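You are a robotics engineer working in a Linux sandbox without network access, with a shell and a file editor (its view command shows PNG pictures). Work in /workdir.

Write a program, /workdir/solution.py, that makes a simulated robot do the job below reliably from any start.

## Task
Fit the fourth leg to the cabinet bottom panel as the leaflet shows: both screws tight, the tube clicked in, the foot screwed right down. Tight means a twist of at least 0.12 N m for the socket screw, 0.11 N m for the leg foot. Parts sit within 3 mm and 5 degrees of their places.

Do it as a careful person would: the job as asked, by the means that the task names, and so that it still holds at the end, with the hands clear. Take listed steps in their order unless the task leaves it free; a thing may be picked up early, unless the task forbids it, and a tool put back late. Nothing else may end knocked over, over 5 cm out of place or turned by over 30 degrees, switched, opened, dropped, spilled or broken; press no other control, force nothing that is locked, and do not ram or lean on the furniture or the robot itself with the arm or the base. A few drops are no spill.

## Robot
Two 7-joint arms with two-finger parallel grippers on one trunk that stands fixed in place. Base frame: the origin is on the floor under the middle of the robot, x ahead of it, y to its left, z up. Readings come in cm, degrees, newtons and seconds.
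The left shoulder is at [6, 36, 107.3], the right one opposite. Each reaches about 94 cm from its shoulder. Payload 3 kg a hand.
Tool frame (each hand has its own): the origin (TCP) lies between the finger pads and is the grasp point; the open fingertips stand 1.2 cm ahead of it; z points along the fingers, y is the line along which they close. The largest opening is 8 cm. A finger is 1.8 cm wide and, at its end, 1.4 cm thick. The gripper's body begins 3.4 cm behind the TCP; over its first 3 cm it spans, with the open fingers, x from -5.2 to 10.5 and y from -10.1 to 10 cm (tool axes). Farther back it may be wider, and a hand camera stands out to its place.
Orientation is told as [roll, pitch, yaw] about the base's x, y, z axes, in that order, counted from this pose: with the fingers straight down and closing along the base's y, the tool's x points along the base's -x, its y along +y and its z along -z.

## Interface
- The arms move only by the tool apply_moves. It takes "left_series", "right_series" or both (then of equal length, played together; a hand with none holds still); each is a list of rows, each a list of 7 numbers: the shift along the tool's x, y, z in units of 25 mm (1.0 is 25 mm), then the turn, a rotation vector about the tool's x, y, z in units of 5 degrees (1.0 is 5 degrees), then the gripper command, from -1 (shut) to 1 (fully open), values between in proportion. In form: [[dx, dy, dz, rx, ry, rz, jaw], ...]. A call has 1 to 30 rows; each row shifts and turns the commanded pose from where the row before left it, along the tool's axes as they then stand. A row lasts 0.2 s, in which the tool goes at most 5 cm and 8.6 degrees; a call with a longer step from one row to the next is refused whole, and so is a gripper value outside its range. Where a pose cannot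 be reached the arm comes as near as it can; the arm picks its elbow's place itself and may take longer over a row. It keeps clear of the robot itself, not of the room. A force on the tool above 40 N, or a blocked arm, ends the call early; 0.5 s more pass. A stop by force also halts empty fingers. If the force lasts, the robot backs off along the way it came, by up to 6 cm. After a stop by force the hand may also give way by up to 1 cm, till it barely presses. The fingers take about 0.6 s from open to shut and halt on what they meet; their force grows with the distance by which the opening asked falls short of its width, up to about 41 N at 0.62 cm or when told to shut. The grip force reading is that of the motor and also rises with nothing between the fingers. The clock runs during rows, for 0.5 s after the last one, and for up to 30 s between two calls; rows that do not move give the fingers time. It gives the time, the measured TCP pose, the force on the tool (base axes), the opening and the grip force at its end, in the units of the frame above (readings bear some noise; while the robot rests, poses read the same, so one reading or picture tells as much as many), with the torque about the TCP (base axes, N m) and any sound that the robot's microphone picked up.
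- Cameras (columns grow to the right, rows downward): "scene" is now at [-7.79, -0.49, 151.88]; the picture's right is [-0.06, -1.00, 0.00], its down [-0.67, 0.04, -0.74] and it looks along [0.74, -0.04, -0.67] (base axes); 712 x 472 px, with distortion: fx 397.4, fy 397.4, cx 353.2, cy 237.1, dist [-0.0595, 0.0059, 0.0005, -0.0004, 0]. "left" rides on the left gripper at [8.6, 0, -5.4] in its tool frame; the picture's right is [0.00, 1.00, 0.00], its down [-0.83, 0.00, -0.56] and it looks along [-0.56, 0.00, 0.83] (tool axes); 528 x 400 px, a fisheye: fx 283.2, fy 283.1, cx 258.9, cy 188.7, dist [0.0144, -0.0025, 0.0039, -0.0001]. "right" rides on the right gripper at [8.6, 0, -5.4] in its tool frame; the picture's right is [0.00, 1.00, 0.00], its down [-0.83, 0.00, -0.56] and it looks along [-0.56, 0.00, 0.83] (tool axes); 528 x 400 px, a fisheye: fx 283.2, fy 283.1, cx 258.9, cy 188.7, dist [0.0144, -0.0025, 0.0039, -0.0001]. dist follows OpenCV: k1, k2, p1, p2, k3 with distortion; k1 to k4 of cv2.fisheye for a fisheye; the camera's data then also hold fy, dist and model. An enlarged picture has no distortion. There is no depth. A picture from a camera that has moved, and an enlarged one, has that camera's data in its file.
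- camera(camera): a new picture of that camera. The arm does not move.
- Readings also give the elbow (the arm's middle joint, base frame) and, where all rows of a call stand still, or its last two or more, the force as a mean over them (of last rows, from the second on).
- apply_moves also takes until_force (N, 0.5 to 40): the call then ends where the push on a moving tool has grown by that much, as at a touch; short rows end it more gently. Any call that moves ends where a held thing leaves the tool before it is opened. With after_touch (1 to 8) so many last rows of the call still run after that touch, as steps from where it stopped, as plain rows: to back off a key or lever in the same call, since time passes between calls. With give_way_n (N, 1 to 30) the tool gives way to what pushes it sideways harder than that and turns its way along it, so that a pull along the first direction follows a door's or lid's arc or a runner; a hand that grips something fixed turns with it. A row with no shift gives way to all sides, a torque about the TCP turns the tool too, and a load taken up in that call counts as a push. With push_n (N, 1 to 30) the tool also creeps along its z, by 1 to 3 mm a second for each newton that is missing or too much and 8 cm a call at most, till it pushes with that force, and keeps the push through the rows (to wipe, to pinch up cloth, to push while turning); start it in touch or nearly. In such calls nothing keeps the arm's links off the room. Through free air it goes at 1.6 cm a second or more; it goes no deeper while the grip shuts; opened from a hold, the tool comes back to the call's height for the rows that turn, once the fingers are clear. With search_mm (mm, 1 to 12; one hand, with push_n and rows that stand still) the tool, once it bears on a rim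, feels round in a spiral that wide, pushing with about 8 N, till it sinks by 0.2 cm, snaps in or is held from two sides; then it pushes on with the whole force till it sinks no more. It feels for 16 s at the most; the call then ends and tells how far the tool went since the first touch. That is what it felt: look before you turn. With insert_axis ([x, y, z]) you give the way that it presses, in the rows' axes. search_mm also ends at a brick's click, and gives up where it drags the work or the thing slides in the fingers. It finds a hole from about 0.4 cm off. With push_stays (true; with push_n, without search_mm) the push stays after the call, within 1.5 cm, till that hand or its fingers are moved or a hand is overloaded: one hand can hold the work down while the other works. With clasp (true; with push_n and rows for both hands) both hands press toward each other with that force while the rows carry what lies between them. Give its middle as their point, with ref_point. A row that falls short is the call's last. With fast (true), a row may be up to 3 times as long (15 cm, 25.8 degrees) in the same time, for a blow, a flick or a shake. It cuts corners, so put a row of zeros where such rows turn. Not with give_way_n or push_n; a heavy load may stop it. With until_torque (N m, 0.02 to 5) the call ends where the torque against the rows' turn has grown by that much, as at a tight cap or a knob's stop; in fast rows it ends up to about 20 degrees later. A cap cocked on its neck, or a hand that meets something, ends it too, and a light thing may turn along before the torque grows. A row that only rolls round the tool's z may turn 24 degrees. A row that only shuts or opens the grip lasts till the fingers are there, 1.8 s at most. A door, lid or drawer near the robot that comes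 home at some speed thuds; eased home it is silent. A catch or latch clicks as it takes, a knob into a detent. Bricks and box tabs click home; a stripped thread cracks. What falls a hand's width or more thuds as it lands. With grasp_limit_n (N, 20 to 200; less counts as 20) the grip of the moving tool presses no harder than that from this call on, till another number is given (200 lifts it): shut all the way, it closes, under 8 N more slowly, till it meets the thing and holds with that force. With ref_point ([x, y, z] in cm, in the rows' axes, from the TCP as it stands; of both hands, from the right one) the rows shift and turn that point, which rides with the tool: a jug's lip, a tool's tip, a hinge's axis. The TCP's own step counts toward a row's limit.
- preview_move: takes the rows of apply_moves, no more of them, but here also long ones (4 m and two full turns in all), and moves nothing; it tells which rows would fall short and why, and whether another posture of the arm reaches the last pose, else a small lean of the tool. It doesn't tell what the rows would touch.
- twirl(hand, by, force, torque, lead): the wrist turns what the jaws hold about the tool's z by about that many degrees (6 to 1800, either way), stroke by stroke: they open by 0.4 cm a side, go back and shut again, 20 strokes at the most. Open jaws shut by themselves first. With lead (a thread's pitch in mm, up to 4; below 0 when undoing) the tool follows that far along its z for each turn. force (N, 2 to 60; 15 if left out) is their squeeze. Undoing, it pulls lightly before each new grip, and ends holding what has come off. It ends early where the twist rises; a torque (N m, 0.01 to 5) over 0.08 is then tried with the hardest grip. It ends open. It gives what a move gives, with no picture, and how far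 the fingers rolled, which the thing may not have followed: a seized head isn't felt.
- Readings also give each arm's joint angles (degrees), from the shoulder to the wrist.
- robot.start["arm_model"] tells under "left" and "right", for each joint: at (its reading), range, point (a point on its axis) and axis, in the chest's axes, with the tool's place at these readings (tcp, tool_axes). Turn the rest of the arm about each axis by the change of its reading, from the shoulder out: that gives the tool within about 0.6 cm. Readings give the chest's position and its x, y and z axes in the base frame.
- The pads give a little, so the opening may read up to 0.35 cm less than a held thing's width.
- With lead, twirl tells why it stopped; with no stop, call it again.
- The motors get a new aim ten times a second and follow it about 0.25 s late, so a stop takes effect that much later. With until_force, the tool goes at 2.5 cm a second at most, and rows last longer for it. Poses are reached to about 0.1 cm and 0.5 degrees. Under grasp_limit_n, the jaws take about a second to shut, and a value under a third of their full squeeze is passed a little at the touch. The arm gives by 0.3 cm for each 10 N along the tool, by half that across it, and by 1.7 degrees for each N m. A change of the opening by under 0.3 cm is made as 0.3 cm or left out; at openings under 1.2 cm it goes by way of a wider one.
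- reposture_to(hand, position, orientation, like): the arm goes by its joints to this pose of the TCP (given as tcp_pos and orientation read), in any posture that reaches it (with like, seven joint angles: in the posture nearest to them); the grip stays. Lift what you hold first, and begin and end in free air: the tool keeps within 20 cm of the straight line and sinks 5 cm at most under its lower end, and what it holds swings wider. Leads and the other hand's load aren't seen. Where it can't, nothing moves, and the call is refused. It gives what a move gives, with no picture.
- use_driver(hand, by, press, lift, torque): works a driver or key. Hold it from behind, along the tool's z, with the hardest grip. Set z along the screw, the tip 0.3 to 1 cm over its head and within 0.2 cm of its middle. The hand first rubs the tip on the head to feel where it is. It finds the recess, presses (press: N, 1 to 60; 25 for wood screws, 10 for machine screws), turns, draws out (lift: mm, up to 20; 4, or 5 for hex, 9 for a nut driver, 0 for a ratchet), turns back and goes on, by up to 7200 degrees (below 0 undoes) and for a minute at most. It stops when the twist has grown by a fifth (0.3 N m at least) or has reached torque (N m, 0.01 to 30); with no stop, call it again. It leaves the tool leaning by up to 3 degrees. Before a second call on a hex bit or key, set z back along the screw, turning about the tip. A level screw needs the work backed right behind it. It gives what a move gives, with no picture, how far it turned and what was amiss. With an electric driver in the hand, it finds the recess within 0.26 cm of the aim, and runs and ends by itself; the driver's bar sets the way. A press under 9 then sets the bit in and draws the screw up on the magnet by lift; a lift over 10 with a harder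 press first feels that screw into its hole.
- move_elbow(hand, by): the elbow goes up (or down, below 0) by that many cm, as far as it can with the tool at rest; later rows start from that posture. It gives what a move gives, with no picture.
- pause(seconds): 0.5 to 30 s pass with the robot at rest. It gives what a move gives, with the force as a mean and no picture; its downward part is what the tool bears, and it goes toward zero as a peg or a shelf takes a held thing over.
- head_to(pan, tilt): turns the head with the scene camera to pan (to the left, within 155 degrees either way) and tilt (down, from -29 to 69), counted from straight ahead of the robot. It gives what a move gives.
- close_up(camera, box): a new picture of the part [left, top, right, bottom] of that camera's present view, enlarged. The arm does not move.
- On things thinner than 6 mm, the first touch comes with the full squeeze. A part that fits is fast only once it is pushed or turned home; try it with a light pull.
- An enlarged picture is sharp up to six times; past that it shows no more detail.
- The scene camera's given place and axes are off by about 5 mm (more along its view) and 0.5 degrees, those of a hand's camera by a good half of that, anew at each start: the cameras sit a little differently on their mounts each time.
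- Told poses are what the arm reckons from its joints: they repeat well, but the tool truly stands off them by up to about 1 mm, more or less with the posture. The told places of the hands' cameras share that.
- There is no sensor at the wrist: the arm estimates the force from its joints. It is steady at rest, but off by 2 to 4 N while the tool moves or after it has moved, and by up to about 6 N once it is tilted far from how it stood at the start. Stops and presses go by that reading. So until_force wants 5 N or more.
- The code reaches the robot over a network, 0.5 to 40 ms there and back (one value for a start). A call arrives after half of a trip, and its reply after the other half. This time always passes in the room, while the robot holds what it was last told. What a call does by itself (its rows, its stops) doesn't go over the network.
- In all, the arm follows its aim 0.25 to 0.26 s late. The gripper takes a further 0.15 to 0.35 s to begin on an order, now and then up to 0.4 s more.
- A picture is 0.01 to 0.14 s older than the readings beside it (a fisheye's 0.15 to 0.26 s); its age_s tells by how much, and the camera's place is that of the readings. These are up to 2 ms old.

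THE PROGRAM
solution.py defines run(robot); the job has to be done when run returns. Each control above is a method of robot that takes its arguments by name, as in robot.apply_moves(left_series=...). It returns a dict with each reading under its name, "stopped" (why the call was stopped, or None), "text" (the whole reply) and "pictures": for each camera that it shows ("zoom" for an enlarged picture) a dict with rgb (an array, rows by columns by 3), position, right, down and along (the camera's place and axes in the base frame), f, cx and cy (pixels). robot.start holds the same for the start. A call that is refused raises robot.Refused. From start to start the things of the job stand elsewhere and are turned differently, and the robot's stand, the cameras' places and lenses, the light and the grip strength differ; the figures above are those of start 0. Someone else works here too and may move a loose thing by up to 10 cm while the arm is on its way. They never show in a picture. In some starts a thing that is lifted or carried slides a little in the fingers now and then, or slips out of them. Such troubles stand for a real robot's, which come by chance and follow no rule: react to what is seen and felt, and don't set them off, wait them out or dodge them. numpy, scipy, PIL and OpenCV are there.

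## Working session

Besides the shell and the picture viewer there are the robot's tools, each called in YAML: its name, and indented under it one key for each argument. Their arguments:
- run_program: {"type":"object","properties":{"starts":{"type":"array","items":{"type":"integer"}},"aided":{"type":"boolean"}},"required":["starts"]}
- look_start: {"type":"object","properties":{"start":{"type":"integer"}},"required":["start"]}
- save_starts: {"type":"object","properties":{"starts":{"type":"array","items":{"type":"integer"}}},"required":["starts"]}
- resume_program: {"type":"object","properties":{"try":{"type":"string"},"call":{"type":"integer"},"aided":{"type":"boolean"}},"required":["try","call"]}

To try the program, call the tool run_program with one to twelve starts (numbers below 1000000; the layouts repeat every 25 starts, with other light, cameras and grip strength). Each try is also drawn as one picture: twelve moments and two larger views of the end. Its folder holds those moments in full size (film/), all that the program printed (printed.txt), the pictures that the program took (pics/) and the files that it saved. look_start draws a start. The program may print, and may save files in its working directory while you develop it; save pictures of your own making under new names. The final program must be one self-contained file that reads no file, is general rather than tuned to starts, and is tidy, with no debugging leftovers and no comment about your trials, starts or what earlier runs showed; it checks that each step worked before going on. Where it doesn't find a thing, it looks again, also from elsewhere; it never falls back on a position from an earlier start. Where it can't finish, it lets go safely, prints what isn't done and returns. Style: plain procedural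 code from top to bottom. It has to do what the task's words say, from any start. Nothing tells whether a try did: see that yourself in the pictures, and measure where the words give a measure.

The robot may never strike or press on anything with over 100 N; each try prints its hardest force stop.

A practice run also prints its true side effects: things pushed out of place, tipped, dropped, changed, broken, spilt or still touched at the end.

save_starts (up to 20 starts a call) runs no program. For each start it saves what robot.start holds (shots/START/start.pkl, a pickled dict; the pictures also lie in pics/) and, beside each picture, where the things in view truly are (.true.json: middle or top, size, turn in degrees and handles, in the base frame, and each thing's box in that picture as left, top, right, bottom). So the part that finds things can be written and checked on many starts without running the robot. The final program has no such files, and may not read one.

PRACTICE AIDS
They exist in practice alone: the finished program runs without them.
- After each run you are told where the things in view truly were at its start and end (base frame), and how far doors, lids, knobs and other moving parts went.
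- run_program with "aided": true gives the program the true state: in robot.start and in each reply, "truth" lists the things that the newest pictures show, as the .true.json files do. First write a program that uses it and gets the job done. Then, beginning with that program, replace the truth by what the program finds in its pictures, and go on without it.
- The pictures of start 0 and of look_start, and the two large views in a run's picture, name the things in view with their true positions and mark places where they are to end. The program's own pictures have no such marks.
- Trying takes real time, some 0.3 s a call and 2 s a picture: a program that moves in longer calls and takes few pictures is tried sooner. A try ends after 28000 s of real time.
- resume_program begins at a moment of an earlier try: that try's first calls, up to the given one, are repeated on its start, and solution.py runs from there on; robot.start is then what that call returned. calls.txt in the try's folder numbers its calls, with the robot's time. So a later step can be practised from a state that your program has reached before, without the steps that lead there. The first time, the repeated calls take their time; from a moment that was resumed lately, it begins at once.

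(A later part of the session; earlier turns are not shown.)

```bash
cd /workdir; cat src/d_looking.py
```

```text
# ---------------------------------------------------------------- looking

LENSES = {}                                   # a full picture of each camera
MOUNTS = {}                                   # the told pose of each hand camera in its tool frame
FAULTS = {'scene': LEVEL, 'left': LEVEL, 'right': LEVEL}  # each camera's true pose, seen from its told one


def around(points, margin):
    """The corners of boxes about the points."""
    corners = np.array(list(itertools.product((-1, 1), repeat=3))) * margin
    return (np.atleast_2d(points)[:, None] + corners).reshape(-1, 3)


def look(camera, points):
    """An enlarged picture that shows the points, with the hand's own fingers and load marked as hidden."""
    lens = LENSES[camera]
    if camera == 'scene':
        local = apply(inv(camera_pose(lens) @ FAULTS[camera]), points)
        flat = local[:, :2] / local[:, 2:]
    else:
        command('pause', seconds=0.5)
        local = apply(inv(tool(camera) @ MOUNTS[camera]), points)
        side = norm(local[:, :2], axis=1, keepdims=True) + 1e-6
        flat = local[:, :2] / side * np.arctan2(side, local[:, 2:])
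    pixels = flat * lens['f'] + [lens['cx'], lens['cy']]
    size = np.array(lens['rgb'].shape[1::-1])
    low = np.clip(pixels.min(0), 0, size - 60)
    high = np.clip(pixels.max(0), low + 60, size)
    view = make_view(command('close_up', camera=camera, box=[int(edge) for edge in (*low, *high)])['pictures']['zoom'])
    if camera != 'scene':
        view['pose'][:3, 3] = (tool(camera) @ MOUNTS[camera])[:3, 3]
    view['pose'] = view['pose'] @ FAULTS[camera]
    if camera != 'scene':
        margin = int(0.12 * pixels_per_cm(view, tool(camera)[:3, 3]))
        view['fingers'] = view['hidden'] = silhouette(view, fingers(width(camera)), tool(camera) @ shift(z=-0.3), margin)
        if camera in HELD:
            name, in_hand = HELD[camera]
            view['hidden'] = view['fingers'] | silhouette(view, SHAPES[name], tool(camera) @ in_hand, margin)
    return view


def loose(names):
    """Those of the things that should be lying somewhere on the table."""
    return [name for name in names if name not in DONE and all(name != load[0] for load in HELD.values())]


def survey():
    """Find everything with the head camera. What still is where it was known to be keeps its pose."""
    for hand in SIDE:
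        park(hand)
    left, right = EDGES.get('left', 66), EDGES.get('right', -60)
    corners = [(53, min(left, 75), TABLE), (53, max(right, -65), TABLE), (95, 0, TABLE + 24)]
    view = look('scene', np.array(corners))
    evidence = table_evidence(view)
    for name in [name for name in THINGS if name in PLACES]:
        pose, share = refine_standing(view, evidence, name, PLACES[name])
        if share > 0.45 and np.abs(outline(SHAPES[name], pose) - outline(SHAPES[name], PLACES[name])).max() < 2:
            explain(view, evidence, name, pose)
        else:
            del PLACES[name]
    for names in SEARCH_ORDER:
        for name, pose in seek(view, evidence, [name for name in loose(names) if name not in PLACES]).items():
            PLACES[name] = pose
            explain(view, evidence, name, pose)


def notice(view, sought=None):
    """Correct the poses of the things that a hand camera's picture shows. Gives the names of those seen."""
    evidence = table_evidence(view)
    seen = []
    for name in [name for name in THINGS if name in PLACES]:
        known = PLACES[name]
        points = apply(known, np.vstack([part['inner'] for part in SHAPES[name] if part['colour'] != 'any']))
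        shown = in_picture(view, points).mean()
        judged = shown > 0.45 and (name == sought or name not in ('panel', 'driver'))
        if judged:
            fits = [refine_standing(view, evidence, name, known)]
            if (name in ('foot', 'tube') or name == sought and LET_GO[name] and name != 'panel') and shown > 0.9:
                other = search(view, evidence, name, possible_rests(name, middle(SHAPES[name], known), 6))
                if other[1] > 0.4:
                    fits.append(other)
            scores = [agreement(view, evidence, SHAPES[name], pose)[0] for pose, _ in fits]
            pose, share = fits[-1] if scores[-1] > 1.03 * scores[0] else fits[0]
            if share > (0.45 if name == 'tube' else 0.6):
                PLACES[name] = pose @ turn(Y, 180) if name == 'tube' and pose[:3, 2] @ known[:3, 2] < 0 else pose
                seen.append(name)
        if shown > 0 and (name in seen or not judged):
            explain(view, evidence, name, PLACES[name])
    return seen, evidence


def sight(hand, name):
    """Look at the thing from where the hand is. It is trouble if it is gone or has been moved."""
    before = middle(SHAPES[name], PLACES[name])
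    view = look(hand, around(outline(SHAPES[name], PLACES[name]), [5, 5, 0]))
    seen, evidence = notice(view, name)
    if name not in seen:
        del PLACES[name]
        raise Trouble(f'the {name} is not where it was')
    if norm(middle(SHAPES[name], PLACES[name]) - before) > 4.5:
        raise Trouble(f'the {name} has been moved')
    return view, evidence


def view_poses(point, spot, yaws=range(0, 360, 15), leans=(0, -15, 15, -30, 30)):
    """Tool poses, with costs, that have the point at the given spot of the tool frame."""
    return [(abs(lean) / 8, pointing(point, yaw, lean) @ shift(*-np.array(spot, float))) for yaw in yaws for lean in leans]


def go_to_any(hand, options, ignore=()):
    """Go to the best of the poses. Gives that pose."""
    opening, load = max(OPENING[hand], width(hand)), HELD.get(hand)
    options = [(cost + detour(hand, pose), pose) for cost, pose in options]
    ranked = best_first(options, lambda pose: strain(hand, [pose], opening, load, ignore))
    for _, pose in itertools.islice(ranked, 8):
        if travel(hand, pose):
            return pose
    raise Trouble(f'the {hand} hand finds no place to go to')


def inspect(name):
    """Look down on the thing with the nearer hand's camera, which tells better how it lies."""
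    point = middle(SHAPES[name], PLACES[name])
    hand = 'right' if point[1] < 5 else 'left'
    park(OTHER[hand])
    go_to_any(hand, view_poses(point, (0, 0, 18 if name == 'driver' else 12)))
    sight(hand, name)


def ensure_known(name):
    """Find a thing whose place is not known: with the head camera, then from above with the hands' cameras."""
    if name not in PLACES:
        survey()
    for hand, y in (('right', -8), ('right', -32), ('left', 14), ('left', 42)):
        if name not in PLACES and hand not in HELD:
            park(OTHER[hand])
            spot = np.array([78, y, TABLE])
            go_to_any(hand, view_poses(spot, (-6, 0, 28), yaws=(0,), leans=(0, 15)))
            view = look(hand, around(spot, [22, 20, 0]))
            PLACES.update(seek(view, notice(view)[1], [name]))
    if name not in PLACES:
        raise Trouble(f'the {name} is not to be found')


def sight_holes():
    """Measure the seat's holes from where the left hand is. Gives the picture and the holes' pixels."""
    view = look('left', around(seat()[:3, 3], [6.5, 6.5, 0]))
    found = find_holes(view, seat())
    if not found:
        del PLACES['panel']
        raise Trouble('the holes for the socket are not where they were')
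    PLACES['panel'] = found[0] @ inv(SEAT)
    return view, found[1]


def align_head_camera():
    """Measure the seat, and shift all that the head camera has found by the error that it made there."""
    park('right')
    rough = seat()[:3, 3]
    go_to_any('left', view_poses(rough, (0, 0, 19)))
    sight_holes()
    error = shift(*seat()[:3, 3] - rough)
    PLACES.update({name: error @ pose for name, pose in PLACES.items() if name != 'panel'})
    EDGES.update(near=EDGES['near'] + error[0, 3], left=EDGES['left'] + error[1, 3], right=EDGES['right'] + error[1, 3])
    FAULTS['scene'] = inv(camera_pose(LENSES['scene'])) @ error @ camera_pose(LENSES['scene']) @ FAULTS['scene']


def calibrate_hand_camera():
    """Find how the left camera truly sits, from four views of the seat's holes."""
    park('right')
    point = seat()[:3, 3]

    def stations(yaw):
        return [pointing(point, yaw + half_turn) @ shift(*-np.array(spot))
                for half_turn, spot in ((0, (2, 4, 17)), (0, (0, 0, 5)), (-180, (0, 0, 5)), (-180, (2, 4, 17)))]

    options = [(0, stations(yaw)) for yaw in range(0, 360, 10)]
    options = [(detour('left', poses[0]), poses) for _, poses in options]
    _, poses = next(best_first(options, lambda poses: strain('left', poses, 8)), (0, []))
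    shots = []
    for pose in poses:
        go('left', pose)
        shots.append(sight_holes())
    if not shots:
        raise Trouble('the seat cannot be seen from all sides')

    def residuals(values):
        fault = shift(*values[:3]) @ turn(values[3:6])
        holes = apply(shift(*values[6:9]) @ seat() @ turn(Z, values[9]), PEG_HOLES + SCREW_HOLES)
        misses = [back_project(dict(view, pose=view['pose'] @ fault), pixels, holes[0, 2]) - holes for view, pixels in shots]
        return np.r_[np.ravel(misses) / 0.015, values[:3] / 0.3, values[3:6] / 0.4, values[8] / 0.04]

    fit = least_squares(residuals, np.zeros(10))
    if np.abs(fit.fun[:-7]).max() * 0.015 > 0.15:
        raise Trouble('the panel moved while it was measured')
    FAULTS['left'] = FAULTS['left'] @ shift(*fit.x[:3]) @ turn(fit.x[3:6])
    PLACES['panel'] = shift(*fit.x[6:9]) @ seat() @ turn(Z, fit.x[9]) @ inv(SEAT)


def sight_seat(yaws=range(0, 360, 15)):
    """Look past the left hand's load at the seat, and measure the holes or the socket there."""
    load = HELD.get('left')
    depth = max(11, outline(SHAPES[load[0]], load[1])[:, 2].max() + (TUBE_TOP + 3 if 'tube' in DONE else 6)) if load else 11
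    go_to_any('left', view_poses(seat()[:3, 3], (5, 0, depth), yaws, (0, 15)))
    if 'socket' not in DONE:
        return sight_holes()[0]
    view = look('left', around(outline(SHAPES['socket'], seat()), [1.2, 1.2, 0]))
    pose, share = fit_socket(view, seat())
    if share < 0.5:
        del PLACES['panel']
        raise Trouble('the socket is not where it was')
    PLACES['panel'] = pose @ inv(SEAT)
    return view


def fit_socket(view, expected):
    if 'tube' in DONE:
        view = dict(view, hidden=view['hidden'] | silhouette(view, leg()[2:3], expected, 12))
    return fit_outline(view, SHAPES['socket'], slid(expected), (0.5, 0.5, 5), (1.2, 0.5, 0.2, 0.1))


def show_load(margin):
    """Hold the left hand's load over the white panel. Gives a picture of its end."""
    name, in_hand = HELD['left']
    points = outline(SHAPES[name], in_hand)
    tip = np.array([0, 0, points[:, 2].max()])
    sight_line = tip - MOUNTS['left'][:3, 3]
    options = [(cost + height / 6 + norm(spot) / 8, pose)
               for spot in ((0, 0), (2, -4), (-2, -4), (3, 0), (-3, 0), (2, 4), (-2, 4)) for height in (2, 5, 9)
               for cost, pose in view_poses(apply(PLACES['panel'], (*spot, PANEL_TOP)),
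                                            tip + sight_line * height / sight_line[2], range(0, 360, 30), (0, 15))]
    go_to_any('left', options)
    view = look('left', around(apply(tool('left'), points[points[:, 2] > tip[2] - 4.5]), margin))
    view['hidden'] = view['fingers'] | silhouette(view, SHAPES['panel'][2:], PLACES['panel'], 8)
    return view


def measure_load():
    """See how the left hand's load sits in the fingers."""
    name, in_hand = HELD['left']
    view = show_load(2.0 if name == 'driver' else 0.9)
    here = tool('left')

    def posed(values):
        return here @ shift(*values[:3]) @ about(0.6 * Z, turn([*values[3:5], 0])) @ in_hand @ turn(Z, values[5])

    if name == 'driver':
        tip, contrast = find_tip(view, here @ in_hand)
        pivot = apply(here, -6 * Z)
        pose = about(pivot, swing(apply(here, in_hand[:3, 3]) - pivot, tip - pivot)) @ here @ in_hand
        shown = contrast > 0.025
    else:
        spreads = (0.3, 0.06, 0.3, 1, 9, 7) if LET_GO[name] else (0.12, 0.06, 0.2, 1, 3, 5)
        spreads = (0.05, 0.06, 0.1, 15, 5, 5) if name == 'screw' else spreads
        pose, share = fit_outline(view, SHAPES[name], posed, spreads, (0.8, 0.4, 0.2, 0.1))
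        shown = share > 0.35
        if name == 'screw':
            # Its hole sets a slightly leaning screw straight, so the hand need not make up for all of the lean.
            lean = turn_vector(swing(pose[:3, 2], (here @ in_hand)[:3, 2]))
            pose = about(pose[:3, 3], turn(unit(lean), min(norm(lean) / 2, 2.5))) @ pose
    if not shown:
        raise Trouble(f'the {name} does not show in the fingers as it should')
    HELD['left'] = name, inv(here) @ pose


def sight_tool_block():
    """Look down on the tool block with the right camera. The driver stands in its middle."""
    park('left')
    go_to_any('right', view_poses(apply(PLACES['tool block'], 7 * Z), (-14, 0, 22), (0, 15, -15), (0, 15)))
    sight('right', 'tool block')
    block = PLACES['tool block']
    PLACES['driver'] = shift(*block[:3, 3]) @ turn(Z, wrap(heading(block[:3, 0]), 90)) @ STANCES['driver'][0]


def check_driver(hand, name):
    """Seen from the side, the driver's distance is unsure, so this only checks that it is still there."""
    known = PLACES[name]
    sight(hand, name)
    if distance(PLACES[name], known) > 2:
        raise Trouble('the driver has been moved')
    PLACES[name] = known


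def screws_in_block(view, evidence):
    """The poses of the screws that stand in their block. They may lean in their holes."""
    block = PLACES['screw block']
    evidence = {'steel': np.where(silhouette(view, SHAPES['screw block'][1:], block), evidence['steel'], -0.3)}
    shown = [rod('steel', 0.57, 0.8, 1.6)] + SHAPES['screw'][2:]
    fits = [refine(view, evidence, shown, lambda values: shift(*values[:2]) @ block @ shift(*stand)
                   @ about(0.3 * Z, turn([*values[2:], 0])), (0.06, 0.06, 12, 12), stiffness=0.01) for stand in SCREW_STANDS]
    return [pose for pose, share in fits if share > 0.3]


def sight_screw(hand, name):
    """Look at the screw block, and measure the screw that is nearest to the one aimed at.

    A leaning screw is noted as upright over its tip, with y along its lean: fingers that close that way set it straight.
    """
    screws = screws_in_block(*sight(hand, 'screw block'))
    if not screws:
        raise BlockEmpty('there is no screw in the block')
    pose = min(screws, key=lambda pose: distance(pose, PLACES[name]))
    height, across = (0.2, pose[:3, 2]) if angle_between(pose[:3, 2], Z) > 6.5 else (1.8, tool(hand)[:3, 1])
    PLACES[name] = shift(*apply(pose, height * Z) - height * Z) @ turn(Z, heading(across) - 90)


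def sight_fallen_screw(hand, name):
    """Correct the lying screw's pose. Gives False if it does not show from where the hand is."""
    point = middle(SHAPES[name], PLACES[name])
    pose, likeness = spot_screw(look(hand, around(point, [3.5, 3.5, 0])), point)
    if likeness > 0.22:
        PLACES[name] = pose
    return likeness > 0.22


def find_fallen_screw():
    """Look down from all sides where a screw has left the hand or may have been knocked over, then farther off."""
    park('right')
    points = LET_GO['screw'][:-4:-1] + [PLACES['screw block'][:3, 3]]
    stations = [(point, yaw) for yaw in (-120, 60, -30, 150) for point in points]
    stations += [(points[0] + (x, y, 0), -90) for x, y in ((0, 22), (0, -22), (-16, 10), (-16, -10), (12, 10), (12, -10))]
    for point, yaw in stations:
        PLACES.pop('screw', None)
        point = np.array([*point[:2], TABLE])
        with contextlib.suppress(Trouble):
            go_to_any('left', view_poses(point, (0, 0, 20), range(yaw - 45, yaw + 46, 15), (0, 15, -15)))
            pose, likeness = spot_screw(look('left', around(point, [15, 15, 0])), point)
            if likeness > 0.2:
                point = middle(SHAPES['screw'], pose)
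                options = [(cost + depth / 3 - 6 * min(room(np.linspace(point, (aim @ MOUNTS['left'])[:3, 3], 15)[2:]), 1.2), aim)
                           for depth in (9, 14) for cost, aim in view_poses(point, (3, 0, depth))]
                go_to_any('left', options)
                PLACES['screw'] = pose
                if sight_fallen_screw('left', 'screw'):
                    LET_GO['screw'].append(point)
                    return
    raise Trouble('a screw is not to be found')


def sight_stand(stand):
    """Look past the left hand's load at a hole of the screw block. Gives the pose of a screw that stands in it."""
    mouth = apply(PLACES['screw block'], (*stand[:2], 3))
    go_to_any('left', view_poses(mouth, (6, 0, 9), leans=(0, 15)))
    spots = [centre for centre, _ in round_spots(look('left', around(mouth, [2, 2, 0])), mouth) if norm(centre - mouth) < 1.5]
    if not spots:
        raise Trouble('the screw block is not where it was')
    return shift(*spots[0][:2], TABLE + stand[2])


def end_views(hand):
    """Tool poses, with costs, from which the camera has a free view of an end of the tube."""
    ends = [end for end in (PLACES['tube'], PLACES['tube'] @ turn(Y, 180)) if end[2, 2] > -0.5]
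    for end, azimuth, elevation, yaw in itertools.product(ends, (0, -25, 25), (40, 55, 68), range(0, 360, 30)):
        point = apply(end, [0, 0, TUBE_LENGTH / 2])
        bearing = heading(end[:3, 2] if end[2, 2] < 0.5 else SHOULDER[hand] - point) + azimuth
        way = (turn(Z, bearing) @ turn(Y, -elevation))[:3, 0]
        upright = pointing(point, yaw)
        aim = swing((upright @ MOUNTS[hand] @ turn(X, 10))[:3, 2], -way) @ upright
        aim[:3, 3] += point + 15 * way - (aim @ MOUNTS[hand])[:3, 3]
        if room(point + np.outer(range(2, 15), way), ['tube']) > 1.8:
            yield abs(azimuth) / 20 + elevation / 8 + angle_between(aim[:3, 2], -Z) / 20, aim


def face_tube():
    """Look at one end of the tube, and turn its known pose so that z points to the countersunk end."""
    for _ in range(3):
        axis = PLACES['tube'][:3, 2]
        hand = 'right' if PLACES['tube'][1, 3] < 10 else 'left'
        park(OTHER[hand])
        go_to_any(hand, list(end_views(hand)))
        sight(hand, 'tube')
        if abs(PLACES['tube'][:3, 2] @ axis) > 0.9:
            break
    else:
        raise Trouble('the tube does not lie as it seemed')
    eye = (tool(hand) @ MOUNTS[hand])[:3, 3]
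    pose = max((PLACES['tube'], PLACES['tube'] @ turn(Y, 180)), key=lambda pose: pose[:3, 2] @ (eye - pose[:3, 3]))
    end = pose @ shift(z=TUBE_LENGTH / 2)
    view = look(hand, around(end[:3, 3], 1.9))
    countersunk = fit_tube_end(view, end, COUNTERSUNK_END) > fit_tube_end(view, end, CHAMFERED_END) - 0.06
    PLACES['tube'] = pose if countersunk else pose @ turn(Y, 180)
```

```bash
cd /workdir; cat src/e_handling.py
```

```text
# ---------------------------------------------------------------- handling

ALL_ROUND = range(0, 360, 15)
LEANS = (0, 15, -15, 30, -30, 45, -45)
# Heights and rolls of the tool with which a block can be lifted, and those with which it can only be slid.
FIRM, SHALLOW = [(2.3, 0), (2.3, 7), (2.7, 0), (2.7, 7)], [(3.2, 0), (3.2, 7), (2.3, 14), (2.7, 14), (3.0, 10)]
# For each thing: the opening to come with, and the widths that the fingers may then find.
GRIPS = {'panel': (7.4, 5.05), 'driver': (8.0, 4.2), 'screw block': (6.2, 4.95), 'parts block': (7.4, 5.95),
         'screwdriver': (5.6, 3.0), 'socket': (6.8, 4.1), 'screw': (3.1, 0.95, 0.65, 2.05), 'tube': (5.2, 3.3),
         'foot': (7.4, 5.05, 2.05)}
# Each thing that fits the left hand from above is gripped at this height in its own frame.
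GRIP_HEIGHT = {'socket': 2.0, 'screw': SCREW_LENGTH + 0.4, 'tube': TUBE_LENGTH / 2 - 1.7, 'foot': FOOT_HEIGHT - 0.2}


def grasps(hands, position, leans=(0,), yaws=ALL_ROUND, rolls=(0,), back=0.0):
    """Ways to grip a thing, as cost, hand and tool pose in the thing's frame. The first lean is the best."""
    return [(abs(abs(lean) - abs(leans[0])) / 8 + abs(roll) / 2, hand, pointing(position, yaw, lean, roll) @ shift(z=-back))
            for hand in hands for yaw in yaws for lean in leans for roll in rolls]


def from_above(name, leans=(0,)):
    return grasps(['left'], (0, 0, GRIP_HEIGHT[name]), leans)


def side_grasps(hands, z, leans):
    """Ways to grip a rod across its axis, at that height in its own frame."""
    leans = [side * lean for lean in leans for side in (-1, 1)]
    return [(cost + 3 * back, hand, grasp) for back in (0.2, 0.5, 0.8)
            for cost, hand, grasp in grasps(hands, (0, 0, z), leans, np.arange(0, 360, 7.5), back=back)]


def block_grasps(ways, farthest=3.6):
    """Ways to grip a block across its width, for each height and roll of the tool."""
    return [(cost + abs(x) / 2 + 3 * (z - 2.3), hand, grasp) for x in {0, -3.6, 3.6, -farthest, farthest} for z, roll in ways
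            for cost, hand, grasp in grasps(SIDE, (x, 0, z), LEANS, (0, 180), {roll, -roll})]


def pinches(hands, spots, yaws, leans):
    """Ways to pinch a lying screw with the very fingertips. The spots have a cost and a place over the ground."""
    return [(cost + abs(wrap(yaw, 90)) / 10, hand,
             inv(STANCES['screw'][0]) @ pointing((x, y, 0.55), yaw, lean) @ shift(-lean / 110, 0, -0.88))
            for hand in hands for cost, x, y in spots for yaw in yaws for lean in leans]


def stud_grasps(hands, leans):
    """Ways to grip the foot by its stud."""
    return [(cost, hand, DOWN @ grasp) for cost, hand, grasp in grasps(hands, (0, 0, -0.5), leans, back=0.1)]


def carrying_grasps(name):
    """Ways to grip a thing in order to stand it somewhere else."""
    if name == 'screw':
        leans = (0, 12, 25, -20, -40)
        across = pinches(SIDE, [(0, 0.58, 0), (1, -0.3, 0), (2, 1.2, 0), (3, -1, 0)],
                         [yaw for yaw in ALL_ROUND if abs(wrap(yaw, 180)) <= 30], leans)
        by_the_ends = pinches(SIDE, [(4, -0.14, 0), (8, -0.14, 0.55), (8, -0.14, -0.55)], (75, 90, 105, -75, -90, -105), leans)
        return across + by_the_ends
    if name.endswith('block'):
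        return block_grasps(FIRM)
    if name == 'tube' and abs(PLACES[name][2, 2]) < 0.5:
        return [option for z in (0, -2.3, 2.3) for option in side_grasps(SIDE, z, (90, 75, 105, 60, 120, 45, 135))]
    if name == 'screwdriver':
        return side_grasps(SIDE, 0, (90, 75, 105, 60, 120))
    if name == 'driver':
        return [option for z in (15.5, 13.5, 18.5) for option in grasps(SIDE, (-0.7, 0, z), (90, 75, 105, 120, 135), [0])
                + grasps(SIDE, (-0.7, 0, z), (-90, -75, -105, -120, -60, -45), [180])]
    if name == 'foot' and PLACES[name][2, 2] < -0.5:
        return stud_grasps(SIDE, LEANS)
    return grasps(SIDE, (0, 0, GRIP_HEIGHT[name]), LEANS + ((60, -60) if name == 'foot' else ()))


def holds(hand, name):
    return hand in HELD and HELD[hand][0] == name


def holder(name):
    return next((hand for hand in SIDE if holds(hand, name)), None)


def holds_from_above(name):
    return holds('left', name) and HELD['left'][1][2, 2] < -0.9


def width_fits(hand, name):
    return any(abs(width(hand) - size) < 0.45 for size in GRIPS[name][1:])


def standoff(name):
    """How far before a grasp the hand stops to look."""
    return 6.0 if name == 'driver' else 10.0


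def parting_opening(name):
    return min(GRIPS[name][0], 2 * GRIPS[name][1])


def grip_strain(hand, name, pose, opening, way):
    """The strain of coming to grip the thing, or of leaving it, with the tool at the pose."""
    # At a screw, the fingertips are meant to come close to the ground.
    poses = [shift(z=0.6 * (name == 'screw')) @ pose @ shift(z=-back) for back in (0, 3, way)]
    return 6 * abs(pose[2, 1]) + strain(hand, poses, opening, ignore=[name], needed=0.25 - 0.15 * repeats())


def ranked_goals(hand, name, grasp, goals):
    """The goals, which are (cost, pose of the thing), as far as the hand can take the thing there."""
    reached = stretch(hand, np.array([goal for _, goal in goals]).reshape(-1, 4, 4) @ grasp) <= REACH
    return best_first(itertools.compress(goals, reached),
                      lambda goal: grip_strain(hand, name, goal @ grasp, parting_opening(name), 0.6 * standoff(name)))


def ranked_grasps(name, pose, options, goals=None):
    """The grasps that are possible with the thing at the pose and, if there are goals, at one of these."""
    def penalty(option):
        hand, grasp = option
        cost = grip_strain(hand, name, pose @ grasp, GRIPS[name][0], standoff(name))
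        if goals is not None and cost < np.inf:
            cost += next(ranked_goals(hand, name, grasp, goals), [np.inf])[0]
        return cost

    options = [option for option in options if (pose @ option[2])[2, 2] < -0.45]
    return best_first([(cost + detour(hand, pose @ grasp @ shift(z=-standoff(name))), (hand, grasp))
                       for cost, hand, grasp in options], penalty)


def grip(hand, name, pose, back):
    """Feel the way to the pose and shut the fingers there. If the thing is not there, go back again."""
    settle(hand, pose @ shift(z=-back))
    if not move(hand, pose @ shift(z=-0.5 * (name == 'screw')), step=0.5, until_force=10) and name == 'screw':
        move(hand, pose, step=0.07, until_force=5)
    if distance(tool(hand), pose) < 0.5:
        set_opening(hand, 0, grasp_limit_n=20 if name == 'screw' else 200)
        if width_fits(hand, name):
            return
        set_opening(hand, GRIPS[name][0])
    move(hand, pose @ shift(z=-back - 2))
    raise Trouble(f'the {hand} hand did not get hold of the {name}')


def take(name, options, goals=None, find=sight, rise=4.0):
    """Look at the thing from close by, grip it and lift it. Gives the hand, or None if no grasp is possible."""
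    options = [option for option in options if option[1] not in HELD]
    looked_from = None
    for _ in range(5):
        for _, (hand, grasp) in itertools.islice(ranked_grasps(name, PLACES[name], options, goals), 6):
            pose = PLACES[name] @ grasp
            before = pose @ shift(z=-standoff(name))
            near = looked_from == hand and distance(tool(hand), before) < 4 and turn_between(tool(hand), before) < 35
            park(OTHER[hand])
            OPENING[hand] = GRIPS[name][0]
            if travel(hand, before, then=[pose]):
                break
        else:
            return None
        if near:
            known = PLACES.pop(name)
            grip(hand, name, pose, 3)
            HELD[hand] = name, inv(grasp)
            if name not in GRIP_HEIGHT:
                HOMES.setdefault(name, known)
            if rise:
                move(hand, shift(z=rise) @ tool(hand), step=1.5)
            return hand
        find(hand, name)
        looked_from = hand
    raise Trouble(f'the {name} does not keep its place')


def release(hand, back=6.0):
    name = lose(hand)
    set_opening(hand, min(max(parting_opening(name), width(hand) + 0.8), 8))
    move(hand, tool(hand) @ shift(z=-back), step=2)


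def go_over(hand, goals, height):
    """Carry the load to that height over the best of the goals. Gives the goal, and the tool's pose for it."""
    name, in_hand = HELD[hand]
    park(OTHER[hand])
    goals = [(cost + detour(hand, goal @ inv(in_hand)), goal) for cost, goal in goals]
    for _, goal in itertools.islice(ranked_goals(hand, name, inv(in_hand), goals), 6):
        pose = goal @ inv(in_hand)
        if travel(hand, shift(z=height) @ pose, then=[pose]):
            return goal, pose
    raise Trouble(f'the {hand} hand cannot take the {name} to its place')


def set_down(hand, goals):
    name, _ = HELD[hand]
    goal, pose = go_over(hand, goals, 2.0)
    move(hand, shift(z=-1.0) @ pose, step=0.4, until_force=6)
    if tool(hand)[2, 3] > pose[2, 3] + 1.0:
        move(hand, shift(z=4) @ pose)
        raise Trouble(f'something is in the way of the {name}')
    release(hand)
    PLACES[name] = goal


def free_spots(name, turns, extra_cost, stance=None):
    """Poses on the table, with costs, where the thing has room: its present stance or another, shifted and turned."""
    if stance is None:
        stance = shift(*-PLACES[name][:2, 3], -TABLE) @ PLACES[name]
    goals = []
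    for spot in grid((EDGES['near'] + 2.6, 84), (EDGES['right'] + 3, EDGES['left'] - 3), 2.0):
        for angle in turns:
            goal = shift(*spot, TABLE) @ turn(Z, angle) @ stance
            points = apply(goal, thing_skin(name))
            if on_table(points, 1.0).all() and (extra := extra_cost(goal)) < np.inf:
                space = room(points, [name])
                if space > 0.8:
                    rolling_off = max(EDGES['near'] + 10 - spot[0], 0) / 4 * (name in ('foot', 'tube'))
                    goals.append((extra + abs(angle) / 60 + 3 * max(2.5 - space, 0) + rolling_off, goal))
    return goals


def spots_for_left(name, grip_points):
    """Free spots where the left hand can come down on all these points of the upright thing."""
    here = PLACES.get(name, LEVEL)
    stance = STANCES[name][-1 if name == 'tube' else 0]
    tilt = here[:3, 2] * [1, 1, 0]
    upright = swing(here[:3, 2], Z) @ here if norm(tilt) > 0.5 else here
    stance = turn(Z, heading(upright[:3, 0])) @ stance

    def extra_cost(goal):
        if goal[1, 3] > max(here[1, 3], 0) + 24:
            return np.inf
        reached = max(stretch('left', pointing(point)) for point in apply(goal, grip_points)) < REACH - 1.7
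        return distance(goal, here) / 20 if reached else np.inf

    def hand_room(point):
        poses = [(0, pointing(point, yaw)) for yaw in range(-180, 60, 45)]
        return next(best_first(poses, lambda pose: strain('left', [pose], GRIPS[name][0], ignore=[name])), [np.inf])[0]

    spots = free_spots(name, (0, -40, 40, -80, 80), extra_cost, stance)
    return [(cost + max(map(hand_room, apply(goal, grip_points))), goal) for cost, goal in spots]


def spots_for_screw_block():
    return spots_for_left('screw block', np.add(SCREW_STANDS, GRIP_HEIGHT['screw'] * Z))


def lift(name, goals):
    """Pick the thing up, with whichever hand can take it to one of the goals. Gives that hand, or None."""
    find = sight_fallen_screw if name == 'screw' else sight
    return holder(name) or take(name, carrying_grasps(name), goals, find)


def clear_away(name):
    """Stand a thing on the right, where it has room all round. The screw block only makes room for a fallen screw."""
    def extra_cost(goal):
        if stretch('right', pointing(goal[:3, 3])) > REACH - 5 or middle(SHAPES[name], goal)[1] > -20:
            return np.inf
        near = room(apply(goal, around(middle(SHAPES[name]), np.ptp(outline(SHAPES[name]), axis=0) / 2 + 2)), [name])
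        return 3 * (3 - near) + (-goal[0, 2] if name == 'tube' else distance(goal, PLACES[name]) / 20)

    if name == 'screw block':
        goals = [(cost, goal) for cost, goal in spots_for_screw_block() if distance(goal, PLACES['screw']) > 12]
    else:
        goals = free_spots(name, range(-180, 180, 45) if name == 'tube' else (0, -45, 45), extra_cost)
    hand = lift(name, goals)
    if hand:
        set_down(hand, goals)
    return bool(hand)


def spots_near(name, pose):
    """Poses, with costs, that are the given one or nearly, and in which the thing has room."""
    spots = [(2 * norm(way) + abs(angle) / 5, shift(*way) @ about(middle(SHAPES[name], pose), turn(Z, angle)) @ pose)
             for way in grid((-3, 3.1), (-3, 3.1), 1.0) if norm(way) < 3.2 for angle in (0, -14, 14)]
    return [(cost, spot) for cost, spot in spots
            if on_table(points := apply(spot, thing_skin(name)), 0).all() and room(points, [name]) > 0.4]


def drag(name, options, goal, find=sight):
    """Slide the thing to the goal without lifting it. Gives False if no grasp is possible."""
    hand = take(name, options, [(0, goal)], find, rise=0)
    if hand:
        try:
            move(hand, goal @ inv(HELD[hand][1]), step=0.8)
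        finally:
            if hand in HELD:
                dragged = tool(hand) @ HELD[hand][1]
                PLACES[name] = shift(*dragged[:2, 3], TABLE) @ turn(Z, heading(dragged[:3, 0]))
                release(hand)
    return bool(hand)


def ease_out(name, goals):
    """Slide a block a little, to where there is room for a firm grip."""
    def penalty(spot):
        return next(ranked_grasps(name, spot, carrying_grasps(name), goals), [np.inf])[0]

    spots = [(cost / 4, spot) for cost, spot in spots_near(name, PLACES[name]) if distance(spot, PLACES[name]) > 2.5]
    return any(drag(name, block_grasps(FIRM + SHALLOW, 4.5), spot) for _, spot in itertools.islice(best_first(spots, penalty), 4))


def carry(name, spots):
    """Stand the thing at the best of the goals that spots() gives. What hems it in is cleared away first."""
    goals = spots()
    hand = lift(name, goals)
    if not hand and name.endswith('block') and ease_out(name, goals):
        hand = lift(name, goals)
    others = ['screw block'] * (name == 'screw') + ['foot', 'tube'] + ['parts block'] * ('socket' in DONE)
    for other in others:
        if not hand and other != name and other in PLACES and (other == 'screw block' or other not in HOMES):
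            hemmed = gaps(apply(PLACES[name], thing_skin(name)), SHAPES[other], PLACES[other]).min() < 4
            if (hemmed or other == 'parts block' and name != 'screw') and clear_away(other):
                goals = spots()
                hand = lift(name, goals)
    if not hand:
        raise Trouble(f'no hand can move the {name}')
    set_down(hand, goals)


def fetch(name, options, goals=None):
    """Get the thing into the left hand. If that hand cannot take it where it is, it is brought nearer first."""
    if not holder(name):
        ensure_known(name)
        if take(name, options, goals):
            return
    carry(name, lambda: spots_for_left(name, [(0, 0, GRIP_HEIGHT[name])]))
    if not take(name, options, goals):
        raise Trouble(f'the left hand cannot take the {name}')


def lay_out(name, options, stance):
    """Lay the thing in the open, in that stance, so that one of the grasps becomes possible."""
    def spots():
        here = tool(holder(name)) if holder(name) else PLACES[name]
        goals = free_spots(name, range(-180, 180, 45), lambda goal: 0, stance)
        for spot, yaw in itertools.product(grid((-8, 9), (-8, 9), 4), range(0, 360, 45)):
            goal = PLACES['panel'] @ shift(*spot, PANEL_TOP) @ turn(Z, yaw) @ stance
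            if room(apply(shift(z=3) @ goal, thing_skin(name)), [name]) > 2.8:
                goals.append((0, goal))
        goals = [(cost + distance(goal, here) / 8, goal) for cost, goal in goals
                 if stretch(options[0][1], pointing(goal[:3, 3])) < REACH + 10]
        return list(itertools.islice(best_first(goals, lambda goal: next(ranked_grasps(name, goal, options), [np.inf])[0]), 150))

    carry(name, spots)


def take_anyhow(name, options, stance, at_once=True):
    """Take the thing by one of the grasps. Where it lies badly for these, it is first laid in the open."""
    if not (at_once and not holder(name) and take(name, options)):
        lay_out(name, options, stance)
        if not take(name, options):
            raise Trouble(f'the {options[0][1]} hand cannot take the {name}')


def hand_over(giver, pairs):
    """Pass the load to the other hand, low and well over the table in case it falls. Gives the two tools' poses.

    Each pair has poses for the giving and the taking tool. It is shifted and turned to where there is room.
    """
    taker, (name, in_hand) = OTHER[giver], HELD[giver]
    opening = GRIPS[name][0]
    if taker in HELD:
        raise Trouble(f'the {taker} hand is not free to take the {name}')
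    options = []
    for giving, taking in pairs:
        points = outline(SHAPES[name], giving @ in_hand)
        bottom = points[points[:, 2].argmin()]
        if gaps(apply(taking, hand_skin(opening)), HAND_BODY, giving).min() > 0.5:
            for (x, y), height, angle in itertools.product(grid((64, 81), (-20, 21), 4), (3, 6, 9, 13, 18), range(-30, 31, 15)):
                motion = shift(x, y, TABLE + height) @ turn(Z, angle) @ shift(*-bottom)
                options.append((height / 2 + max(76 - x, 0) / 2 + abs(angle) / 20, (motion @ giving, motion @ taking)))

    def penalty(pair):
        if max(stretch(giver, pair[0]), stretch(taker, pair[1])) > REACH - 2:
            return np.inf
        return (strain(giver, [shift(z=-1) @ pair[0]], width(giver), HELD[giver])
                + sum(strain(hand, [shift(z=-1) @ pose @ shift(z=-back) for back in (0, 7)], opening)
                      for hand, pose in zip((giver, taker), pair)))

    for _, (giving, taking) in itertools.islice(best_first(options, penalty), 6):
        park(taker)
        OPENING[taker] = opening
        if travel(giver, giving):
            settle(giver, giving)
            if travel(taker, taking @ shift(z=-7), then=[taking]):
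                break
    else:
        raise Trouble(f'the hands find no place to pass the {name}')
    grip(taker, name, taking, 4.5)
    HELD[taker] = name, inv(taking) @ giving @ in_hand
    release(giver, 7)
    park(giver)
    return giving, taking


def pass_to_left():
    """The right hand has the tube or the foot by its lower end. The left one takes it by the upper end."""
    name, in_hand = HELD['right']
    lean = angle_between(in_hand[:3, 2], -Z) / 2
    pairs = []
    for taking in (pointing((0, 0, 0), -90, lean), pointing((0, 0, 0), 90, -lean)):
        givings = [taking @ inv(pointing((0, 0, GRIP_HEIGHT[name]), yaw)) @ inv(in_hand) for yaw in np.arange(0, 360, 7.5)]
        pairs.append((min(givings, key=lambda giving: giving[2, 2]), taking))
    hand_over('right', pairs)


def feel_for_hole(hand, force, radius_mm):
    """Press straight down and feel round in a spiral till the load sinks in."""
    pose = tool(hand)
    follow(hand, rows_along(hand, [pose] * 2), push_n=force, search_mm=radius_mm, insert_axis=list(-pose[2, :3]))


def lower_into(goals, height, force, slack, feel=False):
    """Lower the left hand's load from that height onto its goal, till it bears within slack of it.

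    Where it lands on a rim, it is tried a little to the side, first in the way that the camera judges worst.
    """
    goal, pose = go_over('left', goals, height + 1.5)
    for x, y in ((0, 0), (1, 0), (-1, 0), (0, 1), (0, -1), (2, 0), (-2, 0), (3, 0), (-3, 0)):
        aim = shift(*(0.09 * (x * pose[:3, 0] + y * pose[:3, 1]))[:2]) @ pose
        settle('left', shift(z=height) @ aim)
        move('left', shift(z=-0.5) @ aim, step=0.15, until_force=force)
        if feel and tool('left')[2, 3] > pose[2, 3] + slack:
            feel_for_hole('left', force, 3)
        if tool('left')[2, 3] < pose[2, 3] + slack:
            return goal
        move('left', shift(z=pose[2, 3] + height - tool('left')[2, 3]) @ tool('left'))
    raise Trouble(f'the {HELD["left"][0]} does not go in')


def any_turn(pose):
    return [(0, pose @ turn(Z, yaw)) for yaw in range(0, 360, 10)]
```

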